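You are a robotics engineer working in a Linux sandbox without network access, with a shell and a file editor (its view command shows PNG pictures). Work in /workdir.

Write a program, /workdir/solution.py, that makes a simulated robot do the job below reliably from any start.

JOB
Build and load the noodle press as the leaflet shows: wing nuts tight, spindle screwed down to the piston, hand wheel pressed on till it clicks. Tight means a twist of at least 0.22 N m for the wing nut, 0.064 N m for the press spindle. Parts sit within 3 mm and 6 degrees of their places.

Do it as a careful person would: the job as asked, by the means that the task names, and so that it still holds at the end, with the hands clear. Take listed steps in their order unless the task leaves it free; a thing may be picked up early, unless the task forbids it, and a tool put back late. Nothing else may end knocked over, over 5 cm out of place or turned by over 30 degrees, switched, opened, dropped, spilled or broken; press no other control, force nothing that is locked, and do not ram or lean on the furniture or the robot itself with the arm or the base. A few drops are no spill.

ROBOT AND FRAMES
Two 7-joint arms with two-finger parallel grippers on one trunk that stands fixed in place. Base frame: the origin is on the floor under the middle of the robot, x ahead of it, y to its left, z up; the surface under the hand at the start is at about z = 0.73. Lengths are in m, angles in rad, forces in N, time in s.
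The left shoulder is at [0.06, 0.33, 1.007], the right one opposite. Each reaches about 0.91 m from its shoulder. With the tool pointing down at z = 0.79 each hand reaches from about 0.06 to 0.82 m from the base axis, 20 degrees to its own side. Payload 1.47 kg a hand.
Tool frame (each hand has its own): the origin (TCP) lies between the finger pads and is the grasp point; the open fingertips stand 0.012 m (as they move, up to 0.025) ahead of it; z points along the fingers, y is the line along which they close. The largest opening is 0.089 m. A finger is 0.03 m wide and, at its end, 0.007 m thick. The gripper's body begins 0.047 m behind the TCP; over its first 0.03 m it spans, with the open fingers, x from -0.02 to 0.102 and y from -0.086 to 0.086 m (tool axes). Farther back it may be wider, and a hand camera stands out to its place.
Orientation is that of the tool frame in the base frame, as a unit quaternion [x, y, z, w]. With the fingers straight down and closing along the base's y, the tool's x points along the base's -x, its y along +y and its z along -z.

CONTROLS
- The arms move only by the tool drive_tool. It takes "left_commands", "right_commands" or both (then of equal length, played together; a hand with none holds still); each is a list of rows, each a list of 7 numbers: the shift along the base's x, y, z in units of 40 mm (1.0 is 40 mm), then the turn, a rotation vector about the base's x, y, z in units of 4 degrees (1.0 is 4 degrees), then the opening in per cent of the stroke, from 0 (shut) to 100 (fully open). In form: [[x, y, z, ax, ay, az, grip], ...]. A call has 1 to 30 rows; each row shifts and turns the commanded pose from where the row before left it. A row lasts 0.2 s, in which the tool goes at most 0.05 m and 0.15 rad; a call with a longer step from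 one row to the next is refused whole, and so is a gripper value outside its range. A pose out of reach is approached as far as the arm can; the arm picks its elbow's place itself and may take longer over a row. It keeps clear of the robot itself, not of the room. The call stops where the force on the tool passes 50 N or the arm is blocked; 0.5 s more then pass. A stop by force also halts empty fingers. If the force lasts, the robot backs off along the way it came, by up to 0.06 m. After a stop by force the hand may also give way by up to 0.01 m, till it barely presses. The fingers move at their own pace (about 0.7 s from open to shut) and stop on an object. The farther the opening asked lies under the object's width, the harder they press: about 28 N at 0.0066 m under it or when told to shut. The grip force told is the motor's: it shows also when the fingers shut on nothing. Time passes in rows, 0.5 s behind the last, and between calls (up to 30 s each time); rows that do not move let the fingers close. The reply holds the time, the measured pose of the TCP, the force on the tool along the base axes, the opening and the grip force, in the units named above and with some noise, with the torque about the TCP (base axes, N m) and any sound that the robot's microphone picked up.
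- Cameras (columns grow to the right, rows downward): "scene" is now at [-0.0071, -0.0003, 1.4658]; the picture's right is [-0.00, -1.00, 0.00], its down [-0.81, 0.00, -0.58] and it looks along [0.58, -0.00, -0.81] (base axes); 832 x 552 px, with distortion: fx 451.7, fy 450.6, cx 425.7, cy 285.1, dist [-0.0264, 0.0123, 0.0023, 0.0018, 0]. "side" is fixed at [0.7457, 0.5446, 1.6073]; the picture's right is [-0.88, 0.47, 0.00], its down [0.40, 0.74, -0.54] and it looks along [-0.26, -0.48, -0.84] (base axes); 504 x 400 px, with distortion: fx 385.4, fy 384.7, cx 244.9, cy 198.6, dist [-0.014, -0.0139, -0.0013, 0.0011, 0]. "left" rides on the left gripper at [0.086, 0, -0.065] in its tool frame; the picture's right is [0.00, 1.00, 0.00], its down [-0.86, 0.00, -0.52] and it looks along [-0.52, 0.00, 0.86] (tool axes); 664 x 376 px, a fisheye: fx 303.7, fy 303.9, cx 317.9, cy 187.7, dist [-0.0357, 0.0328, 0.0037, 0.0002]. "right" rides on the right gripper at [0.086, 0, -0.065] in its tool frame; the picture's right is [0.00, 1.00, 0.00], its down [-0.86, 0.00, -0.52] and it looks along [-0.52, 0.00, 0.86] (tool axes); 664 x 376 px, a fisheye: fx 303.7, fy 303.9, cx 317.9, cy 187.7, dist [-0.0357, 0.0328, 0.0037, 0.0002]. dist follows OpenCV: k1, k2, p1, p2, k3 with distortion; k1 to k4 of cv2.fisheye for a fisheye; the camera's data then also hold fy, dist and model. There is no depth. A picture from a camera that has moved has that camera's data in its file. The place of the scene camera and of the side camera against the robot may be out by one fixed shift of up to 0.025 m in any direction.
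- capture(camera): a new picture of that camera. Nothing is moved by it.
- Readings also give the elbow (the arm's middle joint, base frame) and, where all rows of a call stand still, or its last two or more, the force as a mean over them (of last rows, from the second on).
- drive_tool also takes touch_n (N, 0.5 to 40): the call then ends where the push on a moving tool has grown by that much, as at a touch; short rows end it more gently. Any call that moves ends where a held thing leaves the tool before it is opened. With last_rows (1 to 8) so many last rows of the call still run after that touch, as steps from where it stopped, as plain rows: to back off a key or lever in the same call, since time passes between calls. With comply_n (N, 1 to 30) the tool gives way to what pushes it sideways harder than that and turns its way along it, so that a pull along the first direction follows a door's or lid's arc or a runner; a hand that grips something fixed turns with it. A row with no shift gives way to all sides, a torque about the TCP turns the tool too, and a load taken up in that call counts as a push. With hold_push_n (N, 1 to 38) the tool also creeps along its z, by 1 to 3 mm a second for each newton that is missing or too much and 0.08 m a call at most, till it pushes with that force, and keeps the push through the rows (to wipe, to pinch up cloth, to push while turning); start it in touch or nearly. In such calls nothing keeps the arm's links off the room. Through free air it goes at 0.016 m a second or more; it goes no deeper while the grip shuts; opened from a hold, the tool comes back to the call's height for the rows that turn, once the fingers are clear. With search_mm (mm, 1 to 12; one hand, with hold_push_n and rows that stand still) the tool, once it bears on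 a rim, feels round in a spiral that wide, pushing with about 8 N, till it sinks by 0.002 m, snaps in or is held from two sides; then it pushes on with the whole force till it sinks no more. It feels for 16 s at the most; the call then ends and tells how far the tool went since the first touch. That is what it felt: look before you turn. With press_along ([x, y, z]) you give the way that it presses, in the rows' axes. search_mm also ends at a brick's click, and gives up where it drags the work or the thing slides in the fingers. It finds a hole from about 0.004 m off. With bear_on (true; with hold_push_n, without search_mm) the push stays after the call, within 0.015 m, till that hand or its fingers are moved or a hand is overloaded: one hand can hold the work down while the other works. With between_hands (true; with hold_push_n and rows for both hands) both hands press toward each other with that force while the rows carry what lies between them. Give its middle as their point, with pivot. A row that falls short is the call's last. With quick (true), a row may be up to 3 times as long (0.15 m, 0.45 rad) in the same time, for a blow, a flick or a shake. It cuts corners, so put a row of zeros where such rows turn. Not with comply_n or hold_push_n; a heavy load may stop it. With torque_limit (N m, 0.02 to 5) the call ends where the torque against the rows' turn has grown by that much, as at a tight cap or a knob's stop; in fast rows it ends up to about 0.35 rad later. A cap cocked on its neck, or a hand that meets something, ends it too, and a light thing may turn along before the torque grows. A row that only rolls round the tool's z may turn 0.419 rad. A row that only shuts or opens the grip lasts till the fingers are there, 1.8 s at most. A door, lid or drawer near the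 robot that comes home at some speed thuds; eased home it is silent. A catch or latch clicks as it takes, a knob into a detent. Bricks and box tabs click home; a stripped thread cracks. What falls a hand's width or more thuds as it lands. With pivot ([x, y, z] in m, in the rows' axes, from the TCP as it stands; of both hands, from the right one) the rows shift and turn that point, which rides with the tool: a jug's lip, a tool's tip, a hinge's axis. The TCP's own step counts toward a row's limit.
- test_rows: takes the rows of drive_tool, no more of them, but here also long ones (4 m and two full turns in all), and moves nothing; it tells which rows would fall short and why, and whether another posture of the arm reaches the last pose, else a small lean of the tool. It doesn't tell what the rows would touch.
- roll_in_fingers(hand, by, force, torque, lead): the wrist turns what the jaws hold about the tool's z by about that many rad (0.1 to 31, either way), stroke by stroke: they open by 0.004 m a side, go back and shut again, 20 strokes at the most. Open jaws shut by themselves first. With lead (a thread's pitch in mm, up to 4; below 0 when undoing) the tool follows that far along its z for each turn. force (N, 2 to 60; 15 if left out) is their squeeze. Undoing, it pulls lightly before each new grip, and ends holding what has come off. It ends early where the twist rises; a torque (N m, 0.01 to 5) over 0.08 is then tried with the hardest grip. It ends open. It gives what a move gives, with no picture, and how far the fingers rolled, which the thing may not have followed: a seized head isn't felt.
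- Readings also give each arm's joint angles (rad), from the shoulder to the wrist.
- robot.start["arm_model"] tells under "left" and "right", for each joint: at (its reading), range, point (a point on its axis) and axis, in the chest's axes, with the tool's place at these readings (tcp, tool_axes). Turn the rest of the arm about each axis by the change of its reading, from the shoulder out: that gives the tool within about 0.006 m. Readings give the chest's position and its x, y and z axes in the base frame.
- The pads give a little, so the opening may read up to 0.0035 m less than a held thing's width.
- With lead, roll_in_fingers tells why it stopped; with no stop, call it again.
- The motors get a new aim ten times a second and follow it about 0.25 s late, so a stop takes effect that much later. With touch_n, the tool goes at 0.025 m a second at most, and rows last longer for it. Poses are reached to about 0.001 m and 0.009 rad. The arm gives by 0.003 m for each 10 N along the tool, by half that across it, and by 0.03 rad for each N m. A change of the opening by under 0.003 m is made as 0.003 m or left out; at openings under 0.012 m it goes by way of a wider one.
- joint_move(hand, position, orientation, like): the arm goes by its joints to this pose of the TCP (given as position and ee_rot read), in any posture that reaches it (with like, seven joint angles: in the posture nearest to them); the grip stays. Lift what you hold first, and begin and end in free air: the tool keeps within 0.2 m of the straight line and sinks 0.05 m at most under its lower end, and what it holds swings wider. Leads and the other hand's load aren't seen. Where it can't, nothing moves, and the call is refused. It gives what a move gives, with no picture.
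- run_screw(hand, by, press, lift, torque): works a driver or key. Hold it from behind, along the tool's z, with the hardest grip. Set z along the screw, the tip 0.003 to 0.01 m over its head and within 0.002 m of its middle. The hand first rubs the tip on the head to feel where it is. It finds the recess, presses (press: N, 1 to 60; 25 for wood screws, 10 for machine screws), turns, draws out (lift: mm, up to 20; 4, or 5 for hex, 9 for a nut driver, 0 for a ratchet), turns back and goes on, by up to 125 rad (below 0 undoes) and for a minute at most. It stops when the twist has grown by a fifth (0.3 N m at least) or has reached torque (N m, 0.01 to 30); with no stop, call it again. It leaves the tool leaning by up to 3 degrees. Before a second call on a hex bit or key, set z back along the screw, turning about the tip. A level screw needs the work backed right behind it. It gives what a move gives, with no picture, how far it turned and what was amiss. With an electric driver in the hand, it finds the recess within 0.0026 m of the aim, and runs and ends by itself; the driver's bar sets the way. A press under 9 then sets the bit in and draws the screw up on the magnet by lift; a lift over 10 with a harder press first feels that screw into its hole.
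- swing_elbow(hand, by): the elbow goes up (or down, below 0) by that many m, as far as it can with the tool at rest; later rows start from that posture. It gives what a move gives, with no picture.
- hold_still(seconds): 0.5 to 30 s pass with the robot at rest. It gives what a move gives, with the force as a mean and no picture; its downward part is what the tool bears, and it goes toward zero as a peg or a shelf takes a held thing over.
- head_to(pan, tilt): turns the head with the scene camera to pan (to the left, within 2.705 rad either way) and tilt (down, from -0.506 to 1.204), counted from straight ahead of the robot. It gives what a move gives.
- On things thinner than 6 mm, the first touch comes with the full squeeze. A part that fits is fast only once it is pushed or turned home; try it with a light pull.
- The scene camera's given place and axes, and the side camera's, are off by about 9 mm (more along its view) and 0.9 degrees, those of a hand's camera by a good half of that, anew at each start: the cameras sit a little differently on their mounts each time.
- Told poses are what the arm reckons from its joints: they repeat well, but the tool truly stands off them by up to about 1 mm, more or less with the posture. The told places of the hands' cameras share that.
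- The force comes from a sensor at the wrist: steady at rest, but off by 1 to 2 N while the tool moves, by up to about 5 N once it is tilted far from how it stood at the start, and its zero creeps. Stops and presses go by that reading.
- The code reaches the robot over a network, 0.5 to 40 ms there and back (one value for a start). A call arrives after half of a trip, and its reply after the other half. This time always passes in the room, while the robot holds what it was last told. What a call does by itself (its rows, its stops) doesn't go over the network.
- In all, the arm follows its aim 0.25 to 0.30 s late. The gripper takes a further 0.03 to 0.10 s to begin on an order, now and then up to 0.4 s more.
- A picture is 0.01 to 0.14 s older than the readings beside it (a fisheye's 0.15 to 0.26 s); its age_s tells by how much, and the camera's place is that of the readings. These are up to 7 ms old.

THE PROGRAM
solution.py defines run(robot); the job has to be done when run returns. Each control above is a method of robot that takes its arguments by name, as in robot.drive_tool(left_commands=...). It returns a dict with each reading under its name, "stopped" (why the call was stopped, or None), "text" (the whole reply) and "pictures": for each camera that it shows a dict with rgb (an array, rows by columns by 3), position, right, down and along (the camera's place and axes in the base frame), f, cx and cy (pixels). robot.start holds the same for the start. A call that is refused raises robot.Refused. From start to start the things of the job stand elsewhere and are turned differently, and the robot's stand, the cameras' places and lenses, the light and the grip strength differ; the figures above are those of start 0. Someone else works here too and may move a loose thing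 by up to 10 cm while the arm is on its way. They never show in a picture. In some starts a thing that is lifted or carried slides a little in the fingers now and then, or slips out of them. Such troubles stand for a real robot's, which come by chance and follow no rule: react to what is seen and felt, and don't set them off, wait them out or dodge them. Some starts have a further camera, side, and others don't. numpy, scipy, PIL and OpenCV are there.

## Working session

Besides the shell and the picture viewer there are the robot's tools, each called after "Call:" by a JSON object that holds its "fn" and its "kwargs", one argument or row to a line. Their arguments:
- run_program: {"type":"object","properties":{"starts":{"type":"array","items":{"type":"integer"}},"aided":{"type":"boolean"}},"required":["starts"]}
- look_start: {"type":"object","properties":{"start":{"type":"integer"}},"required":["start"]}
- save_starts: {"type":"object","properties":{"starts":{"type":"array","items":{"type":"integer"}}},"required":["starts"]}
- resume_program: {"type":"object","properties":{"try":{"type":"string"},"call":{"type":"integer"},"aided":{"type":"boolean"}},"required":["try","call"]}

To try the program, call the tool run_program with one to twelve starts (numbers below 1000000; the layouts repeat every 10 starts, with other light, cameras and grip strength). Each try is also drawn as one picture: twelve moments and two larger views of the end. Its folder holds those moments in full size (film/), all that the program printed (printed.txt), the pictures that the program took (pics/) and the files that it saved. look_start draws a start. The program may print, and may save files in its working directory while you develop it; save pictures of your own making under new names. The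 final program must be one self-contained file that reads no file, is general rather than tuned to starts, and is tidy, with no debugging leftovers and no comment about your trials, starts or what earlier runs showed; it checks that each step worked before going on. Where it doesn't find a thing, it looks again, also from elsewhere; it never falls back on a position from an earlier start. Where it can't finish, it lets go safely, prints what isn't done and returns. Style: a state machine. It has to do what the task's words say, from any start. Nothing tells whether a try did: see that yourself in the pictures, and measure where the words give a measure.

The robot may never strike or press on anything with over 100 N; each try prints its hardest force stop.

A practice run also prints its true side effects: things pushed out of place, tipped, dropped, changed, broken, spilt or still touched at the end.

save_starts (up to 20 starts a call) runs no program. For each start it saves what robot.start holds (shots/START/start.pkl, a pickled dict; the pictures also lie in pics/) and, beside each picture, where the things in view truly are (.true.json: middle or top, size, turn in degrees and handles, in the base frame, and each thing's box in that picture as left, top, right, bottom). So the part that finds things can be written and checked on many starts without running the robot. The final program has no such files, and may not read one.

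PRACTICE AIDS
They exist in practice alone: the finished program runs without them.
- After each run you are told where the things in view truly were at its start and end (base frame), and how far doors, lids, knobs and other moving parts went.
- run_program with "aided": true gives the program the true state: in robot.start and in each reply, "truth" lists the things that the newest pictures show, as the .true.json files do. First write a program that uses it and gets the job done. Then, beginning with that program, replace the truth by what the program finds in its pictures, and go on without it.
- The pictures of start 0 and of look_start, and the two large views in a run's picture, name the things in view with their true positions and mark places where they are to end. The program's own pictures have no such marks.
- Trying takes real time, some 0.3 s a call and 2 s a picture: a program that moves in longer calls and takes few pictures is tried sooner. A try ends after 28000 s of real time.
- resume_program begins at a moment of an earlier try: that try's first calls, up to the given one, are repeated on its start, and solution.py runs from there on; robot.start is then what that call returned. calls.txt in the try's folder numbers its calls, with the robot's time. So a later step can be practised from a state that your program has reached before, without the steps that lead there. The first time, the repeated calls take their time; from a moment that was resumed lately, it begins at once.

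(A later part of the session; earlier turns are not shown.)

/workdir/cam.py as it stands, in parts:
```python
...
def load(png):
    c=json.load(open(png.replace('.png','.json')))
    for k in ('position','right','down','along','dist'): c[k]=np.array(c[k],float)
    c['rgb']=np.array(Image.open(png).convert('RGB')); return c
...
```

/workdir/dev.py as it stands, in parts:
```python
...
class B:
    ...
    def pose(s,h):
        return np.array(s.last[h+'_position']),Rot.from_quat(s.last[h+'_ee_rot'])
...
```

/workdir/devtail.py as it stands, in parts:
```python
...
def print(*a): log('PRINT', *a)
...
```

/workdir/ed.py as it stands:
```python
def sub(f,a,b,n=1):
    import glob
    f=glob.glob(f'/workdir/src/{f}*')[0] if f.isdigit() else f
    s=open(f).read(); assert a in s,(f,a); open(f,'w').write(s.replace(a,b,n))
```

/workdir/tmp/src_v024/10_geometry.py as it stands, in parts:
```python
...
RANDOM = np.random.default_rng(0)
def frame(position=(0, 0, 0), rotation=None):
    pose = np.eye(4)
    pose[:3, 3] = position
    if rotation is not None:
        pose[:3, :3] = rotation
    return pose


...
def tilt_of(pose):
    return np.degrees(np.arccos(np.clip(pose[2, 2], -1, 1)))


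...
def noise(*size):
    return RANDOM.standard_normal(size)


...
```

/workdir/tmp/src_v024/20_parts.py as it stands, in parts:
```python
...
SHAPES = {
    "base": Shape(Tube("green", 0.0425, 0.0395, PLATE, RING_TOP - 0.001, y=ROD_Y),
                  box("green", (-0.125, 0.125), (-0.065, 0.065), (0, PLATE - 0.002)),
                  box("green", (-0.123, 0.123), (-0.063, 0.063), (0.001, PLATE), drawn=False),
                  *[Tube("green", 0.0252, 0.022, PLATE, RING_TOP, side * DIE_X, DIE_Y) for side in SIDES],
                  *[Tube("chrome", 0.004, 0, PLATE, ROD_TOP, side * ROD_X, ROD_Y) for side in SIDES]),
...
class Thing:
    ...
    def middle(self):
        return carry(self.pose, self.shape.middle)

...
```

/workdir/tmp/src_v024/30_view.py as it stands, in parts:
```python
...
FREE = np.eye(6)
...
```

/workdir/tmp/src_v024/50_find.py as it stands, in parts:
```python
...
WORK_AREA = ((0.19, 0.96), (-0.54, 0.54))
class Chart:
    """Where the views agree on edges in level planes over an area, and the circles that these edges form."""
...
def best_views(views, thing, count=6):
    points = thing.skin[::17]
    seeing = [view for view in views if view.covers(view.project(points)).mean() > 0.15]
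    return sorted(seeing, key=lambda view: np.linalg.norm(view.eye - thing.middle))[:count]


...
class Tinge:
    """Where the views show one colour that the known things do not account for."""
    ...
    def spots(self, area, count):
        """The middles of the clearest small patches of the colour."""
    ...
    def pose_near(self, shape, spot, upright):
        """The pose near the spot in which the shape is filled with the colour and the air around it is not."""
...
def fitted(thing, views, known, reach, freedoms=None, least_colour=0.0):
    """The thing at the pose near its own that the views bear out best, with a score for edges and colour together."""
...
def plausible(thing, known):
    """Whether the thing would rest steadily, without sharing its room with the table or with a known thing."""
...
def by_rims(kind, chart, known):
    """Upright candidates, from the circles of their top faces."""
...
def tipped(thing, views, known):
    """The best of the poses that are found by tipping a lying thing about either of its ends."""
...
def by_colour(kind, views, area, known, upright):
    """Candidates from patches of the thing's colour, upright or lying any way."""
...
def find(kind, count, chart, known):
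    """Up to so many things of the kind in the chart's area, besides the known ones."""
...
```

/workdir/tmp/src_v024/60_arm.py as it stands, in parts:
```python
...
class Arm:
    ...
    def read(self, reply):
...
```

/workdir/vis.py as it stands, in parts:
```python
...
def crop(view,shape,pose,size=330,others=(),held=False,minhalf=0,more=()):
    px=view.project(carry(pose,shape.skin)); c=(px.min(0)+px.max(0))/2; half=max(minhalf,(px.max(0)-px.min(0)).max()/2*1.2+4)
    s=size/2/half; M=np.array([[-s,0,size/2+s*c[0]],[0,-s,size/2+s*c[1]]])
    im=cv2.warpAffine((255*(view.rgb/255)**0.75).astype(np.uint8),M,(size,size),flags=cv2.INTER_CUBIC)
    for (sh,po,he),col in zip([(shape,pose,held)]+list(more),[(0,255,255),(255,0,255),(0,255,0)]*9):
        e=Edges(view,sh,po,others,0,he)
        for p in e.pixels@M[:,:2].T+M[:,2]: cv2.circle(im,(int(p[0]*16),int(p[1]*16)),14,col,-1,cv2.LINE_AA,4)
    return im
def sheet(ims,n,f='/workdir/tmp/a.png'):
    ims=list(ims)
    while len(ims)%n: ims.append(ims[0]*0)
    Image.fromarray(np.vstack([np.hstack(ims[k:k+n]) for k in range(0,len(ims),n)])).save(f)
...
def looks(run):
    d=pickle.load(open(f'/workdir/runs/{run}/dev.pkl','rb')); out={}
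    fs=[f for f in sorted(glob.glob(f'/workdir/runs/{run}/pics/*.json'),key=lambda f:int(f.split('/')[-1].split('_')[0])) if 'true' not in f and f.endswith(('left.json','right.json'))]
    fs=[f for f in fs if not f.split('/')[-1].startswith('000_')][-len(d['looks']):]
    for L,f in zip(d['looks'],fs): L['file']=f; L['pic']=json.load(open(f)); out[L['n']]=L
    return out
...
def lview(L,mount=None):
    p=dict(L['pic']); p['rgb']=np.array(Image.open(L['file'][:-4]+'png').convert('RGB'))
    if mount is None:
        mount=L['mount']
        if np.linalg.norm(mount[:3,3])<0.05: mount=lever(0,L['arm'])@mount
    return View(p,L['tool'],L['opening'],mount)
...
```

```bash
cd /workdir && grep -a "found" runs/024_start41/log.txt | cut -c1-1500; grep -an "^survey\|^search\|^choose\|PLAN\|^PRINT" runs/024_start41/log.txt | cut -c1-170 | sed -n '1,200p' | grep -a -v "^[0-9]*:choose" | head -60
```

```text
  found [('leaflet', '', [0.876, -0.015, 0.873], 0), ('base', '', [0.568, -0.02, 0.818], 0), ('stand', '', [0.723, -0.297, 0.75], 0), ('yoke', '', [0.691, -0.046, 0.736], 0), ('bridge', '', [0.768, -0.02, 0.74], 0), ('bowl', '', [0.55, 0.2, 0.744], 0), ('sieve', '', [0.313, 0.135, 0.749], 0), ('brass die', '', [0.425, -0.049, 0.742], 0), ('copper die', '', [0.584, -0.307, 0.742], 0), ('black die', '', [0.415, -0.156, 0.742], 0), ('wheel', '', [0.58, -0.209, 0.737], 0), ('seal', '', [0.713, -0.258, 0.756], 0), ('barrel', '', [0.694, 0.458, 0.755], 0), ('long pillar', '', [0.725, 0.325, 0.765], 0), ('long pillar', '', [0.783, 0.345, 0.765], 0), ('short pillar', '', [0.448, 0.07, 0.755], 0), ('short pillar', '', [0.393, 0.23, 0.755], 0), ('piston', '', [0.55, 0.334, 0.742], 0), ('dough', '', [0.696, 0.115, 0.754], 0), ('wing nut', '', [0.43, -0.343, 0.741], 0), ('wing nut', '',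 [0.488, -0.304, 0.741], 0)] cpu 39.0
  found [('yoke', '', [0.689, -0.045, 0.736], 0)] cpu 6.6
  found [('piston', '', [0.482, 0.292, 0.742], 0)] cpu 7.4
  found [('leaflet', '', [0.876, -0.015, 0.873], 0), ('base', '', [0.568, -0.02, 0.818], 0), ('stand', '', [0.723, -0.297, 0.75], 0), ('yoke', '', [0.581, -0.02, 0.8], 0), ('bridge', '', [0.58, -0.02, 0.886], 0), ('bowl', '', [0.581, -0.021, 0.758], 0), ('sieve', '', [0.581, -0.02, 0.768], 0), ('brass die', '', [0.582, -0.021, 0.806], 0), ('copper die', '', [0.536, 0.069, 0.756], 0), ('black die', '', [0.536, -0.108, 0.756], 0), ('wheel', '', [0.58, -0.209, 0.737], 0), ('seal', '', [0.581, -0.02, 0.808], 0), ('barrel', '', [0.582, -0.021, 0.835], 0), ('long pillar', '', [0.583, 0.074, 0.841], 0), ('long pillar', '', [0.581, -0.116, 0.841], 0), ('short pillar', '', [0.582, 0.075, 0.769], 0), ('short pillar', '', [0.58, -0.115, 0.769], 0), ('piston', '', [0.584, -0.021, 0.858], 0), ('dough', '', [0.581, -0.021, 0.822], 0), ('wing nut', '', [0.581, -0.114, 0.899], 0), ('wing nut', '', [0.581, 0.076, 0.899], 0)] cpu 14.2
  found [('leaflet', '', [0.876, -0.015, 0.873], 0), ('base', '', [0.568, -0.02, 0.818], 0), ('stand', '', [0.723, -0.297, 0.75], 0), ('yoke', '', [0.581, -0.02, 0.8], 0), ('bridge', '', [0.58, -0.02, 0.886], 0), ('bowl', '', [0.581, -0.021, 0.758], 0), ('sieve', '', [0.58, -0.02, 0.768], 0), ('brass die', '', [0.582, -0.022, 0.806], 0), ('copper die', '', [0.536, 0.069, 0.756], 0), ('black die', '', [0.536, -0.108, 0.756], 0), ('wheel', '', [0.58, -0.209, 0.737], 0), ('seal', '', [0.581, -0.02, 0.808], 0), ('barrel', '', [0.582, -0.022, 0.835], 0), ('long pillar', '', [0.582, 0.074, 0.841], 0), ('long pillar', '', [0.581, -0.116, 0.841], 0), ('short pillar', '', [0.582, 0.075, 0.769], 0), ('short pillar',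 '', [0.58, -0.115, 0.769], 0), ('piston', '', [0.583, -0.021, 0.858], 0), ('dough', '', [0.581, -0.021, 0.822], 0), ('wing nut', '', [0.58, -0.115, 0.899], 0), ('wing nut', '', [0.581, 0.076, 0.899], 0), ('spindle', '', [0.709, -0.098, 0.741], 79)] cpu 13.5
2:survey [0] bowl #0
55:  PLAN bowl F left cost 0.8 (0.7 0.0 0.1) w 0.006 lean -0/-12 tip [ 0. 40. 16.] drop 0.0 | sw12 r4 s0.415 b0.72 | sw12 r130 s0.475 b0.69 cpu 1.6
99:  PLAN copper die F right cost 1.2 (0.9 0.0 0.3) w 0.052 lean -7/-0 tip [ 0.  0. 13.] drop 0.0 | sw7 r-3 s0.414 b0.60 | sw7 r-73 s0.535 b0.85 cpu 0.6
145:  PLAN black die F right cost 1.2 (0.9 0.1 0.2) w 0.052 lean -7/-0 tip [ 0.  0. 13.] drop 0.0 | sw7 r-91 s0.319 b0.63 | sw7 r6 s0.415 b0.63 cpu 0.6
186:  PLAN sieve F right cost 1.0 (0.4 0.1 0.4) w 0.059 lean -0/-0 tip [ 0.  0. 23.] drop 0.0 | sw0 r-1 s0.454 b0.77 | sw0 r-1 s0.531 b0.88 cpu 0.8
228:  PLAN short pillar F left cost 1.8 (0.1 0.2 1.5) w 0.0246 lean -30/-0 tip [ 0.  0. 15.] drop 0.018 | sw30 r81 s0.350 b0.65 | sw30 r52 s0.415 b0.50 cpu 10.8
274:  PLAN short pillar F right cost 2.0 (0.1 0.4 1.6) w 0.0246 lean -30/-0 tip [ 0.  0. 15.] drop 0.018 | sw30 r56 s0.494 b0.61 | sw30 r96 s0.487 b0.87 cpu 10.1
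321:  PLAN yoke F right cost 3.9 (1.3 2.0 0.6) w 0.021 lean -0/-0 tip [-47.   0.   3.] drop 0.01 | sw0 r77 s0.604 b0.94 | sw0 r63 s0.512 b0.89 cpu 2.1
330:PRINT yoke: the hand met something on its way to the part
335:search [6] yoke #184
352:  PLAN yoke F right cost 3.5 (1.3 2.0 0.2) w 0.021 lean -0/-0 tip [47.  0.  3.] drop 0.0 | sw0 r-104 s0.602 b0.94 | sw0 r56 s0.559 b0.93 cpu 0.8
398:  PLAN brass die F right cost 1.0 (0.9 0.0 0.1) w 0.052 lean -0/-0 tip [ 0.  0. 13.] drop 0.003 | sw0 r7 s0.385 b0.69 | sw0 r-1 s0.535 b0.91 cpu 0.5
440:  PLAN seal F right cost 2.1 (1.0 0.7 0.5) w 0.0112 lean -0/-0 tip [ 0. 14.  2.] drop 0.014 | sw0 r-81 s0.595 b0.94 | sw0 r13 s0.532 b0.91 cpu 0.2
487:  PLAN barrel F left cost 0.1 (0.1 0.0 0.0) w 0.04 lean -0/-0 tip [ 0.  0. 15.] drop 0.0 | sw0 r-11 s0.571 b0.91 | sw0 r4 s0.559 b0.95 cpu 0.1
532:  PLAN dough F left cost 1.5 (0.2 0.0 1.3) w 0.032 lean -0/-0 tip [ 0.  0. 25.] drop 0.04 | sw0 r-5 s0.596 b0.94 | sw0 r4 s0.560 b0.95 cpu 7.4
574:  PLAN piston F left cost 0.8 (0.3 0.0 0.5) w 0.033 lean -0/-0 tip [0. 0. 6.] drop 0.01 | sw0 r-0 s0.414 b0.71 | sw0 r4 s0.565 b0.97 cpu 1.8
588:PRINT piston: the part is no longer where it was
593:search [11] piston #310
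610:  PLAN piston F left cost 0.8 (0.3 0.0 0.5) w 0.033 lean -0/-0 tip [0. 0. 6.] drop 0.01 | sw0 r5 s0.347 b0.64 | sw0 r4 s0.565 b0.97 cpu 1.3
652:  PLAN long pillar F left cost 1.1 (0.1 0.0 1.0) w 0.0246 lean -0/-0 tip [ 0.  0. 30.] drop 0.006 | sw0 r0 s0.590 b0.94 | sw0 r-4 s0.514 b0.92 cpu 7.1
699:  PLAN long pillar F left cost 1.3 (0.1 0.0 1.2) w 0.0246 lean -7/-0 tip [ 0.  0. 30.] drop 0.006 | sw7 r-1 s0.612 b0.91 | sw7 r-5 s0.581 b0.92 cpu 5.9
744:  PLAN bridge S right cost 2.3 (2.0 0.2 0.1) w 0.032 lean -0/22 tip [ 0. 10. 19.] drop 0.0 | sw22 r-27 s0.617 b0.77 | sw22 r-85 s0.358 b0.67 cpu 1.9
781:  PLAN bridge F left cost 1.3 (1.2 0.0 0.0) w 0.021 lean -0/-0 tip [-34.   0.   3.] drop 0.0 | sw0 r-77 s0.395 b0.68 | sw0 r-59 s0.553 b0.97 cpu 0.1
830:  PLAN wing nut F right cost 1.4 (1.2 0.0 0.2) w 0.018 lean -0/-0 tip [0. 0. 2.] drop 0.0 | sw0 r-72 s0.353 b0.64 | sw0 r7 s0.606 b1.00 cpu 0.4
942:  PLAN wing nut F right cost 1.3 (1.2 0.1 0.0) w 0.018 lean -0/-0 tip [0. 0. 2.] drop 0.0 | sw0 r84 s0.294 b0.58 | sw0 r-7 s0.514 b0.96 cpu 0.0
1058:PRINT spindle: the part is not to be seen
1060:survey [17] spindle #604
1109:PRINT spindle: the part is not to be seen
1111:survey [17] spindle #649
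1160:  PLAN spindle P right cost 1.8 (0.5 0.4 0.9) w 0.028 lean -68/-0 tip [ 7. -0. 61.] drop 0.0 | sw12 r80 s0.624 b0.98 | sw67 r46 s0.354 b0.59 cpu 0.8
1197:  PLAN spindle F right cost 0.8 (0.7 0.1 0.0) w 0.028 lean -0/-0 tip [ 0.  0. 52.] drop 0.0 | sw2 r1 s0.577 b1.00 | sw0 r1 s0.566 b0.99 cpu 0.1
1264:  PLAN wheel F right cost 0.8 (0.8 0.0 0.0) w 0.058 lean -0/-0 tip [0. 0. 2.] drop 0.0 | sw0 r-73 s0.458 b0.75 | sw0 r1 s0.567 b0.99 cpu 0.5
```

```bash
cd /workdir && sed -n '40,80p' vis.py; ls t1?.py; head -30 t19.py; head -20 t18.py
```

```text
    p=dict(L['pic']); p['rgb']=np.array(Image.open(L['file'][:-4]+'png').convert('RGB'))
    if mount is None:
        mount=L['mount']
        if np.linalg.norm(mount[:3,3])<0.05: mount=lever(0,L['arm'])@mount
    return View(p,L['tool'],L['opening'],mount)
def lthings(L): return [Thing(k,p) for k,p in L['things']]
def overlay(L,kinds=None,scale=1):
    v=lview(L); im=cv2.resize((255*(v.rgb/255)**0.8).astype(np.uint8),None,fx=scale,fy=scale,interpolation=cv2.INTER_CUBIC); T=lthings(L)
    items=[(t.shape,t.pose,False) for t in T if (kinds is None or t.kind in kinds) and t.kind!='leaflet']
    if L['held'] is not None: items.append((SHAPES[L['kind']],L['tool']@L['held'],True))
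    for sh,po,he in items:
        e=Edges(v,sh,po,[(s,p) for s,p,_ in items if p is not po],0,he)
        for p in (e.pixels+0.5)*scale-0.5: cv2.circle(im,(int(p[0]*16),int(p[1]*16)),10,(255,0,255) if he else (0,255,255),-1,cv2.LINE_AA,4)
    return label(np.ascontiguousarray(im[::-1,::-1]),f"#{L['n']} {L['state']} {L['kind']}")
def pre(k):
    d=pickle.load(open(f'/workdir/tmp/pre_{k}.pkl','rb'))
    Ls=[L for L in looks(f'011_start{k}').values() if L['state']=='survey'][:20]
    return [Thing(a,b) for a,b in d['things']],[lview(L,d['mounts'][L['arm']=='right']) for L in Ls]
t10.py
t11.py
t12.py
t13.py
t14.py
t15.py
t16.py
t17.py
t18.py
t19.py
exec(open('/workdir/vis.py').read())
def sv(run,k=0):
    d=pickle.load(open(f'/workdir/runs/{run}/dev.pkl','rb')); s=d['snaps'][0]
    Ls=[L for L in looks(run).values() if L['state']=='survey'][:20]
    return [Thing(a,b) for a,b in s['things']],[lview(L,s['mounts'][L['arm']=='right']) for L in Ls],Ls
if __name__=='__main__':
    for n in range(20,30):
        T,V,Ls=sv(f'019_start{n}')
        tr={k:p for k,p in truth(n%10)}
        out=[]
        for k in ('sieve','dough','piston'):
            if k not in tr: continue
            th=Thing(k,tr[k]); K=[t for t in T if t.kind!=k]; vs=best_views(V,th)
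            r=fit(th.shape,th.pose,vs,SLIDING,0.003,[(o.shape,o.pose) for o in K if o.kind!='leaflet'])
            pts=th.skin; tin=np.median(np.vstack([v.tint(sampled(v.smooth,v.project(pts))[v.covers(v.project(pts))&~th.shape.hides(th.pose,pts,v.eye)]) for v in vs]),0)
            out.append(f"{k} {r[1]:.2f} c{colour_match(replace(th,pose=r[0]),vs,K):.2f} {tin.round(2)}")
        print(n,' | '.join(out),V[0].table,V[10].table)
exec(open('/workdir/vis.py').read())
for k in range(10):
    T,V=pre(k); w=[t for t in T if t.kind=='wheel'][0]; K=[t for t in T if t is not w]
    ch=Chart(V,[(a-.16,a+.16) for a in w.middle[:2]]); r=by_rims('wheel',ch,K)
    print(k,[(round(t.score,2),round(gap(t.pose,w.pose)*1e3,1)) for t in r[:4]],len(grasps('wheel')),sum(not g.rough for g in grasps('wheel')))
```

```bash
cd /workdir && for s in 41 49; do grep -a -B9 -A4 "^PRINT yoke" runs/024_start$s/log.txt | cut -c1-220; grep -a -A30 "^PRINT yoke" runs/024_start$s/log.txt | grep -a "fit yoke\|found" | cut -c1-200; echo; done; grep -a -B9 -A4 "^PRINT copper" runs/024_start44/log.txt | cut -c1-220;  grep -a -A30 "^PRINT copper" runs/024_start44/log.txt | grep -a "fit copper\|found" | cut -c1-200
```

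```text
  PLAN yoke F right cost 3.9 (1.3 2.0 0.6) w 0.021 lean -0/-0 tip [-47.   0.   3.] drop 0.01 | sw0 r77 s0.604 b0.94 | sw0 r63 s0.512 b0.89 cpu 2.1
approach [6] yoke #177
  #178 t414  r n20  [0.6967, -0.0924, 0.8291] F [0.09, 0.26, -0.17] T [-0.02, 0.0, 0.0] w 0.0428 0.0 q [ 20  51   0   0 -77] 
  #179 capture
    fit yoke 0.54 d [0.45 0.35 0.  ] rot [ 0.    0.   -0.08] at [0.6912, -0.0451, 0.73]
take [6] yoke #179
  #180 t415  r n5  [0.6979, -0.0923, 0.804] F [-0.02, 0.46, -0.11] T [-0.06, -0.01, 0.0] w 0.0428 0.1 q [ 20  53   0   0 -77] 
  #181 t418  r n11 {'touch_n': 3.5} [0.6973, -0.0925, 0.7701] F [0.0, 0.1, -0.3] T [-0.02, 0.0, 0.0] w 0.0428 0.1 q [ 20  56   0   0 -77] stopped in row 10 (right hand): the force on the tool changed by as mu
  TROUBLE the hand met something on its way to the part
PRINT yoke: the hand met something on its way to the part
recover [6] yoke #181
  #182 t419  r n3  [0.6977, -0.0926, 0.7705] F [0.0, 0.23, -0.13] T [-0.03, -0.01, 0.0] w 0.0428 0.1 q [ 20  56   0   0 -77] 
  #183 t421  r n7  [0.6972, -0.0922, 0.821] F [0.2, 0.1, 0.0] T [-0.01, 0.03, 0.0] w 0.0428 0.0 q [ 20  52   1  -1 -77] 
  #184 t422 swing_elbow r n0 {'hand': 'right', 'by': 0.4} [0.6972, -0.0922, 0.8205] F [0.1, 0.1, -0.1] T [-0.02, 0.02, 0.0] w 0.0428 0.1 q [ 20  52   1  -1 -77]  right hand out of reach, approached as far as the arm can:
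    fit yoke 0.58 d [-2.11  0.17  0.  ] rot [ 0.    0.   -0.49] at [0.6891, -0.0449, 0.73]
  found [('yoke', '', [0.689, -0.045, 0.736], 0)] cpu 6.6
    fit yoke 0.52 d [0.24 0.07 0.  ] rot [ 0.    0.   -0.11] at [0.6893, -0.0449, 0.73]

  #180 t407  l n28  [0.299, 0.501, 1.1008] F [0.16, 0.35, 1.1] T [-0.04, 0.04, -0.01] w 0.0336 0.1 q [ -3 -39 -21 -13  10] 
  #181 t408 joint_move l n0 {'hand': 'left', 'position': [0.3, 0.5, 1.1], 'like': [-0.6162969373960713, -0.6, 0.0, 2.2, 0.0, 1.55, -0.09269816179777246], 'orientation': [0.9659258262890682, 0.2588190451025207, 1.58480957
  #182 t415  r n28  [0.6884, -0.078, 0.8276] F [-0.13, 0.46, -0.31] T [-0.11, -0.05, -0.01] w 0.0432 0.2 q [ 16  50  10  -9 119] 
  #183 capture
    fit yoke 0.55 d [ 1.03 -0.38  0.  ] rot [ 0.    0.   -0.15] at [0.6924, -0.0301, 0.73]
take [6] yoke #183
  #184 t416  r n5  [0.6894, -0.0776, 0.8028] F [0.06, 0.38, -0.23] T [-0.1, 0.02, -0.01] w 0.0432 0.1 q [ 16  53   9  -8 119] 
  #185 t419  r n10 {'touch_n': 3.5} [0.6902, -0.0774, 0.7657] F [0.3, 0.5, 0.3] T [-0.07, 0.04, -0.01] w 0.0432 0.1 q [ 17  56   9  -8 119] stopped in row 9 (right hand): the force on the tool changed by as muc
  TROUBLE the hand met something on its way to the part
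PRINT yoke: the hand met something on its way to the part
recover [6] yoke #185
  #186 t420  r n3  [0.6901, -0.0774, 0.7658] F [0.25, 0.44, 0.21] T [-0.09, 0.05, 0.0] w 0.0432 0.1 q [ 17  56   9  -8 119] 
  #187 t422  r n7  [0.6898, -0.0775, 0.8148] F [0.2, 0.2, -0.2] T [-0.05, 0.05, -0.01] w 0.0432 0.0 q [ 17  52   9  -8 118] 
  #188 t422 swing_elbow r n0 {'hand': 'right', 'by': 0.4} [0.6895, -0.0773, 0.8149] F [-0.3, 0.0, 0.0] T [-0.02, -0.02, 0.0] w 0.0432 0.0 q [ 17  52   9  -8 118]  right hand out of reach, approached as far as the arm can
    fit yoke 0.01 d [-4.17  4.97  0.  ] rot [0.   0.   2.84] at [0.6883, -0.0251, 0.73]
    fit yoke 0.01 d [-4.95 -5.31  8.47] rot [ 6.45 -5.03 -2.01] at [0.6875, -0.0354, 0.7385]
  found [('yoke', '', [0.676, -0.08, 0.736], 0)] cpu 1.7
    fit yoke 0.57 d [0.7  0.15 0.  ] rot [ 0.    0.   -0.09] at [0.6769, -0.0797, 0.73]

approach [1] copper die #67
  #68 t170  l n25  [0.3006, 0.4998, 1.0999] F [-0.04, 0.03, -0.02] T [0.05, 0.01, 0.0] w 0.015 0.0 q [-15 -36 -14  -8   4] 
  #69 t176  r n25  [0.384, -0.3184, 0.8356] F [0.5, 0.0, 0.43] T [-0.01, 0.02, -0.01] w 0.0741 0.0 q [  9 -15 -11   8 -98] 
  #70 capture
    fit copper die 0.59 d [ 0.11 -0.19  0.  ] rot [0. 0. 0.] at [0.3842, -0.3063, 0.73]
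take [1] copper die #70
  #71 t177  r n5  [0.3847, -0.3154, 0.811] F [0.5, -0.12, 0.53] T [0.0, 0.05, -0.02] w 0.0741 0.1 q [ 10 -10 -11  10 -99] 
  #72 t180  r n11 {'touch_n': 3.5} [0.3844, -0.3098, 0.7685] F [0.4, 0.1, 0.6] T [-0.03, 0.05, -0.01] w 0.0741 0.1 q [  12   -1  -11   18 -105] stopped in row 11 (right hand): the force on the tool changed by as mu
  TROUBLE the hand met something on its way to the part
PRINT copper die: the hand met something on its way to the part
recover [1] copper die #72
  #73 t181  r n3  [0.3845, -0.3098, 0.7685] F [0.39, 0.06, 0.63] T [-0.03, 0.06, 0.0] w 0.0741 0.0 q [  12   -1  -11   18 -105] 
  #74 t183  r n7  [0.3844, -0.3161, 0.8187] F [-0.1, -0.1, 0.5] T [0.01, -0.01, -0.02] w 0.0741 0.1 q [ 10 -12 -11   9 -99] 
  #75 t184 swing_elbow r n0 {'hand': 'right', 'by': 0.4} [0.3844, -0.3159, 0.8186] F [0.1, -0.1, 0.5] T [0.0, 0.01, -0.02] w 0.0741 0.1 q [ 10 -12 -11   9 -99]  right hand out of reach, approached as far as the arm can: 
    fit copper die 0.00 d [2.42 1.88 0.  ] rot [0. 0. 0.] at [0.3867, -0.3044, 0.73]
    fit copper die 0.00 d [ 1.88  1.61 -5.16] rot [-11.05   4.2   -0.08] at [0.3861, -0.3047, 0.7248]
  found [('copper die', '', [0.454, -0.299, 0.742], 0)] cpu 1.1
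    fit copper die 0.62 d [0.59 0.37 0.  ] rot [0. 0. 0.] at [0.4551, -0.299, 0.73]
```

```bash
cd /workdir && cat > t22.py <<'E'
exec(open('/workdir/vis.py').read())
np.set_printoptions(precision=3,suppress=True)
def surveys(run):
    d=pickle.load(open(f'/workdir/runs/{run}/dev.pkl','rb')); Ls=[L for L in looks(run).values() if L['state']=='survey']; out=[]
    for k in range(0,len(Ls)-19,20):
        part=Ls[k:k+20]; s=next(s for s in d['snaps'] if s['n']>=part[-1]['n'])
        out.append(([Thing(a,b) for a,b in s['things']],[lview(L,s['mounts'][L['arm']=='right']) for L in part]))
    return out
if __name__=='__main__':
    run=sys.argv[1]; S=surveys(run)
    truthpos={0:(0.707,-0.063),1:(0.709,-0.098),2:(0.709,-0.098)}
    ims=[]
    for k,(T,V) in enumerate(S):
        K=[t for t in T if t.kind!='spindle']
        tg=Tinge(V,'chrome',K); sp=tg.spots(WORK_AREA,12)
        print(k,[s[:2].round(3).tolist() for s in sp])
        th=Thing('spindle',frame((*truthpos[k],0.70)))
        for v in best_views(V,th,6):
            im=crop(v,SHAPES['bowl'],frame((*truthpos[k],0.73)),size=220)
            ims.append(im)
    sheet(ims,6)
E
export OMP_NUM_THREADS=1 OPENBLAS_NUM_THREADS=1; python3 t22.py 024_start41
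```

```text
0 [[0.698, -0.04], [0.562, -0.492], [0.666, 0.528], [0.19, 0.52], [0.718, -0.08], [0.19, 0.1], [0.19, 0.464], [0.958, 0.272], [0.958, 0.5], [0.958, -0.236], [0.19, 0.428], [0.958, -0.328]]
1 [[0.958, -0.4], [0.958, -0.308], [0.666, 0.528], [0.558, -0.488], [0.706, -0.08], [0.95, -0.248], [0.714, -0.116], [0.19, 0.536], [0.958, -0.528], [0.19, 0.084], [0.23, 0.536], [0.958, 0.492]]
2 [[0.958, 0.276], [0.558, -0.488], [0.706, -0.08], [0.958, 0.46], [0.666, 0.536], [0.958, 0.508], [0.714, -0.116], [0.958, -0.24], [0.19, 0.504], [0.958, 0.328], [0.958, 0.372], [0.19, 0.048]]
```

View /workdir/tmp/a.png

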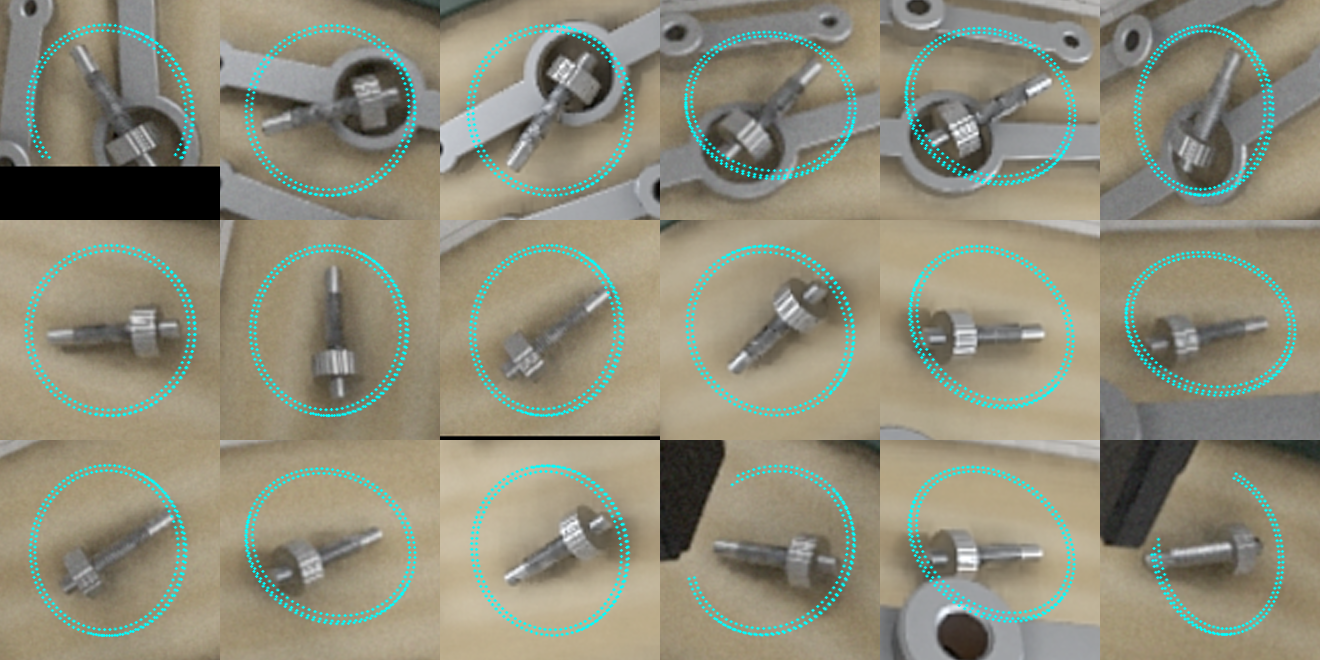

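```bash
cd /workdir && cat > t23.py <<'E'
exec(open('/workdir/t22.py').read().split("if __name__")[0])
run,k=sys.argv[1],int(sys.argv[2]); T,V=surveys(run)[k]
K=[t for t in T if t.kind!='spindle']; shape=SHAPES['spindle']
tg=Tinge(V,'chrome',K); sp=tg.spots(WORK_AREA,6)
for rep in range(3):
  for s in sp:
    t0=time.time(); p=tg.pose_near(shape,s,False); a=Thing('spindle',p); b=fitted(a,V,K,0.005,FREE)
    line=f'{s[:2]} guess {a.middle} t{tilt_of(p):.0f} ax {p[:3,2].round(2)} fit {b.score:.2f} {b.middle} t{tilt_of(b.pose):.0f}'
    if abs(s[1]+0.07)<0.06 and s[0]<0.8:
        c=tipped(b,V,K); line+=f' tipped {c.score:.2f} {c.middle} t{tilt_of(c.pose):.0f} ax {c.pose[:3,2].round(2)} pl {plausible(c,K)}'
    print(line,f'{time.time()-t0:.1f}s')
E
export OMP_NUM_THREADS=1 OPENBLAS_NUM_THREADS=1; python3 t23.py 024_start41 1; echo; python3 t23.py 024_start41 0
```

```text
[ 0.958 -0.4  ] guess [ 0.97  -0.408  0.756] t56 ax [-0.73  0.39  0.56] fit 0.13 [ 0.966 -0.411  0.759] t63 0.4s
[ 0.958 -0.308] guess [ 0.968 -0.308  0.759] t54 ax [-0.8   0.1   0.59] fit 0.11 [ 0.97  -0.308  0.758] t55 0.4s
[0.666 0.528] guess [0.665 0.526 0.742] t79 ax [-0.57  0.8   0.19] fit 0.12 [0.66  0.536 0.738] t69 0.4s
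[ 0.558 -0.488] guess [ 0.554 -0.504  0.754] t56 ax [0.03 0.83 0.56] fit 0.27 [ 0.552 -0.508  0.754] t60 0.4s
[ 0.706 -0.08 ] guess [ 0.71  -0.095  0.747] t79 ax [-0.31  0.93  0.18] fit 0.41 [ 0.71  -0.098  0.742] t80 tipped 0.41 [ 0.71  -0.098  0.742] t80 ax [-0.28  0.94  0.17] pl True 3.0s
[ 0.95  -0.248] guess [ 0.961 -0.236  0.758] t127 ax [ 0.75  0.27 -0.6 ] fit 0.14 [ 0.965 -0.233  0.756] t131 0.4s
[ 0.958 -0.4  ] guess [ 0.975 -0.413  0.754] t54 ax [-0.72  0.37  0.59] fit 0.13 [ 0.97  -0.41   0.756] t61 0.4s
[ 0.958 -0.308] guess [ 0.966 -0.308  0.76 ] t55 ax [-0.8   0.2   0.57] fit 0.11 [ 0.964 -0.303  0.762] t55 0.4s
[0.666 0.528] guess [0.664 0.526 0.742] t74 ax [-0.22  0.94  0.27] fit 0.12 [0.661 0.53  0.741] t80 0.4s
[ 0.558 -0.488] guess [ 0.558 -0.5    0.76 ] t47 ax [-0.21  0.7   0.68] fit 0.21 [ 0.556 -0.499  0.756] t45 0.4s
[ 0.706 -0.08 ] guess [ 0.71  -0.097  0.742] t82 ax [-0.31  0.94  0.14] fit 0.40 [ 0.71  -0.098  0.742] t80 tipped 0.40 [ 0.71  -0.098  0.742] t80 ax [-0.28  0.94  0.17] pl True 2.8s
[ 0.95  -0.248] guess [ 0.954 -0.24   0.762] t127 ax [ 0.72  0.35 -0.6 ] fit 0.15 [ 0.96  -0.232  0.76 ] t126 0.3s
[ 0.958 -0.4  ] guess [ 0.972 -0.41   0.756] t123 ax [ 0.7  -0.45 -0.55] fit 0.14 [ 0.977 -0.402  0.747] t119 0.3s
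[ 0.958 -0.308] guess [ 0.97  -0.311  0.757] t123 ax [ 0.81 -0.2  -0.55] fit 0.17 [ 0.969 -0.308  0.746] t129 0.4s
[0.666 0.528] guess [0.671 0.526 0.741] t76 ax [0.06 0.97 0.24] fit 0.11 [0.671 0.532 0.741] t77 0.4s
[ 0.558 -0.488] guess [ 0.554 -0.503  0.754] t50 ax [0.12 0.76 0.64] fit 0.27 [ 0.552 -0.507  0.754] t58 0.4s
[ 0.706 -0.08 ] guess [ 0.709 -0.096  0.745] t80 ax [-0.29  0.94  0.17] fit 0.41 [ 0.71  -0.098  0.742] t80 tipped 0.41 [ 0.71  -0.098  0.742] t80 ax [-0.28  0.94  0.17] pl True 2.8s
[ 0.95  -0.248] guess [ 0.952 -0.241  0.764] t126 ax [ 0.76  0.3  -0.58] fit 0.18 [ 0.956 -0.242  0.769] t125 0.3s

[ 0.698 -0.04 ] guess [ 0.704 -0.038  0.768] t171 ax [-0.02 -0.15 -0.99] fit 0.17 [ 0.706 -0.042  0.771] t167 tipped 0.22 [ 0.701 -0.04   0.764] t170 ax [ 0.17  0.04 -0.99] pl True 2.9s
[ 0.562 -0.492] guess [ 0.551 -0.502  0.756] t47 ax [0.23 0.69 0.68] fit 0.23 [ 0.549 -0.5    0.757] t49 0.4s
[0.666 0.528] guess [0.665 0.529 0.756] t122 ax [ 0.63  0.57 -0.53] fit 0.14 [0.664 0.528 0.753] t137 0.4s
[0.19 0.52] guess [0.203 0.56  0.77 ] t21 ax [0.07 0.35 0.93] fit 0.09 [0.208 0.565 0.776] t14 0.3s
[ 0.718 -0.08 ] guess [ 0.704 -0.058  0.755] t106 ax [-0.16  0.95 -0.28] fit 0.24 [ 0.708 -0.064  0.75 ] t102 tipped 0.39 [ 0.707 -0.063  0.747] t99 ax [-0.57  0.8  -0.16] pl True 2.9s
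[0.19 0.1 ] guess [0.182 0.11  0.764] t52 ax [ 0.71 -0.36  0.61] fit 0.14 [0.179 0.108 0.766] t48 0.3s
[ 0.698 -0.04 ] guess [ 0.69  -0.048  0.765] t145 ax [ 0.52  0.23 -0.82] fit 0.19 [ 0.687 -0.05   0.762] t152 tipped 0.19 [ 0.676 -0.052  0.75 ] t97 ax [ 0.99  0.01 -0.12] pl True 2.8s
[ 0.562 -0.492] guess [ 0.556 -0.48   0.778] t148 ax [-0.1  -0.53 -0.84] fit 0.20 [ 0.556 -0.484  0.778] t142 0.3s
[0.666 0.528] guess [0.679 0.525 0.74 ] t75 ax [0.2  0.95 0.26] fit 0.04 [0.684 0.523 0.738] t73 0.4s
[0.19 0.52] guess [0.205 0.539 0.763] t142 ax [-0.26 -0.56 -0.79] fit 0.14 [0.205 0.539 0.766] t143 0.3s
[ 0.718 -0.08 ] guess [ 0.693 -0.045  0.764] t154 ax [ 0.41  0.15 -0.9 ] fit 0.25 [ 0.695 -0.044  0.766] t146 tipped 0.21 [ 0.703 -0.039  0.753] t111 ax [ 0.79  0.5  -0.36] pl True 2.7s
[0.19 0.1 ] guess [0.188 0.089 0.769] t61 ax [0.59 0.65 0.48] fit 0.13 [0.185 0.089 0.773] t61 0.3s
[ 0.698 -0.04 ] guess [ 0.705 -0.038  0.768] t172 ax [-0.1  -0.1  -0.99] fit 0.20 [ 0.702 -0.04   0.766] t168 tipped 0.24 [ 0.693 -0.045  0.766] t165 ax [ 0.24  0.12 -0.96] pl True 2.8s
[ 0.562 -0.492] guess [ 0.571 -0.502  0.755] t58 ax [-0.53  0.66  0.53] fit 0.16 [ 0.577 -0.5    0.756] t53 0.4s
[0.666 0.528] guess [0.663 0.531 0.758] t124 ax [ 0.6   0.57 -0.56] fit 0.14 [0.664 0.529 0.753] t137 0.3s
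[0.19 0.52] guess [0.209 0.561 0.77 ] t156 ax [-0.32 -0.25 -0.91] fit 0.09 [0.208 0.564 0.771] t152 0.3s
[ 0.718 -0.08 ] guess [ 0.699 -0.055  0.766] t145 ax [ 0.19  0.53 -0.82] fit 0.21 [ 0.694 -0.05   0.768] t142 tipped 0.16 [ 0.698 -0.03   0.773] t163 ax [-0.11 -0.28 -0.95] pl True 2.7s
[0.19 0.1 ] guess [0.192 0.103 0.773] t68 ax [0.37 0.85 0.37] fit 0.15 [0.191 0.103 0.774] t64 0.3s
```

```bash
cd /workdir && cat > t24.py <<'E'
# t24.py runs... : spindle finder hit rate on recorded surveys
exec(open('/workdir/t22.py').read().split("if __name__")[0])
TR={0:(.594,-.23),1:(.707,-.063),2:(.656,-.266),3:(.671,-.009),4:(.829,-.268),5:(.45,-.27),6:(.751,-.305),7:(.739,-.116),8:(.547,-.394),9:(.591,-.363)}
reps=int(sys.argv[1])
for run in sys.argv[2:]:
    for k,(T,V) in enumerate(surveys(run)):
        K=[t for t in T if t.kind!='spindle']; out=[]; t0=time.time()
        ch=Chart(V,WORK_AREA); tr=TR[int(run[-1])] if k==0 else (.709,-.098)
        for r in range(reps):
            f=find('spindle',1,ch,K)
            out.append(f"{f[0].score:.2f}/{np.linalg.norm(f[0].middle[:2]-tr)*1e3:.0f}mm/t{tilt_of(f[0].pose):.0f}" if f else 'MISS')
        print(run,k,*out,f'{(time.time()-t0)/reps:.0f}s',flush=True)
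E
cat > /tmp/e1.py <<'E'
from ed import sub
sub('50','''        peaks = np.argwhere(best == cv2.dilate(best, np.ones((11, 11))))
        return [points''','''        peaks = 1 + np.argwhere((best == cv2.dilate(best, np.ones((11, 11))))[1:-1, 1:-1])
        return [points''')
sub('50','''    def pose_near(self, shape, spot, upright):
        """The pose near the spot in which the shape is filled with the colour and the air around it is not."""
        span, step = shape.radius + 0.03, 0.002
''','''    def pose_near(self, shape, spot, tilts):
        """The pose near the spot, tilted about so far, in which the shape is filled with the colour and the air around it is not."""
        span, step, upright = shape.radius + 0.03, 0.002, tilts == STANDING
''')
sub('50','''        turns = Rotation.from_rotvec(3 * free * noise(4000, 3))
''','''        turns = Rotation.from_euler("ZYZ", RANDOM.uniform((0, tilts[0], 0), (360, tilts[1], 360), (4000, 3)), degrees=True)
''')
sub('50','''WORK_AREA = ((0.19, 0.96), (-0.54, 0.54))
''','''WORK_AREA = ((0.19, 0.96), (-0.54, 0.54))
STANDING, LYING, ANY_WAY = (0, 0), (75, 105), (0, 180)
''')
sub('50','''def by_colour(kind, views, area, known, upright):
    """Candidates from patches of the thing's colour, upright or lying any way."""
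    shape = SHAPES[kind]
    tinge = Tinge(views, shape.solids[0].colour, known)
    found = [fitted(Thing(kind, tinge.pose_near(shape, spot, upright)), views, known, 0.005, None if upright else FREE)
             for spot in tinge.spots(area, 6)]
''','''def by_colour(kind, chart, known, tilts):
    """Candidates from patches of the thing's colour."""
    shape, views, upright = SHAPES[kind], chart.views, tilts == STANDING
    tinge = Tinge(views, shape.solids[0].colour, known)
    found = [fitted(Thing(kind, tinge.pose_near(shape, spot, tilts)), views, known, 0.005, None if upright else FREE)
             for spot in tinge.spots(chart.area, 8)]
''')
sub('50','''    ways = [lambda: by_rims(kind, chart, known),
            lambda: by_colour(kind, chart.views, chart.area, known, True),
            lambda: by_colour(kind, chart.views, chart.area, known, False)]
    found = []
    for way in ways[{"wing nut": 1, "dough": 1, "spindle": 2}.get(kind, 0):]:
        for thing in sorted(way() if len(found) < count else [], key=lambda thing: -thing.score):
''','''    ways = [by_rims, *(functools.partial(by_colour, tilts=tilts) for tilts in (STANDING, LYING, ANY_WAY))]
    found = []
    for way in ways[{"wing nut": 1, "dough": 1, "spindle": 2}.get(kind, 0):]:
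        for thing in sorted(way(kind, chart, known) if len(found) < count else [], key=lambda thing: -thing.score):
''')
sub('50','''    return 0.25 if kind in ("dough", "spindle", "wing nut") else 0.36''','''    return {"dough": 0.25, "wing nut": 0.25, "spindle": 0.30}.get(kind, 0.36)''')
E
PYTHONPATH=$PYTHONPATH:/workdir python3 /tmp/e1.py; export OMP_NUM_THREADS=1 OPENBLAS_NUM_THREADS=1; (python3 t24.py 4 024_start41 021_start31 019_start21 024_start43 & python3 t24.py 4 024_start46 021_start36 019_start26 021_start33 019_start23; wait) 2>&1
```

```text
024_start46 0 0.42/1mm/t101 0.42/1mm/t101 0.42/1mm/t101 0.42/1mm/t101 9s
024_start41 0 0.39/0mm/t99 0.39/0mm/t99 0.39/0mm/t99 0.39/0mm/t99 10s
021_start36 0 0.41/1mm/t103 0.41/1mm/t103 0.41/1mm/t103 0.41/1mm/t103 9s
024_start41 1 0.41/1mm/t80 0.41/1mm/t80 0.41/1mm/t80 0.40/1mm/t80 10s
019_start26 0 0.40/2mm/t103 0.39/2mm/t100 0.39/2mm/t100 0.39/2mm/t100 9s
024_start41 2 0.39/1mm/t81 0.40/1mm/t80 0.39/1mm/t80 0.39/1mm/t80 10s
021_start33 0 0.40/1mm/t101 0.40/1mm/t102 0.40/1mm/t102 0.40/1mm/t101 10s
021_start31 0 0.36/0mm/t99 0.37/0mm/t99 0.37/0mm/t99 0.37/0mm/t99 11s
019_start23 0 0.47/1mm/t101 0.47/1mm/t102 0.47/1mm/t101 0.47/1mm/t101 9s
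019_start21 0 0.34/1mm/t98 0.34/1mm/t98 0.35/1mm/t100 0.34/1mm/t98 10s
019_start21 1 0.37/5mm/t80 0.36/5mm/t80 0.37/5mm/t80 0.37/5mm/t80 10s
024_start43 0 0.45/1mm/t100 0.45/1mm/t100 0.44/1mm/t100 0.45/1mm/t100 10s
```

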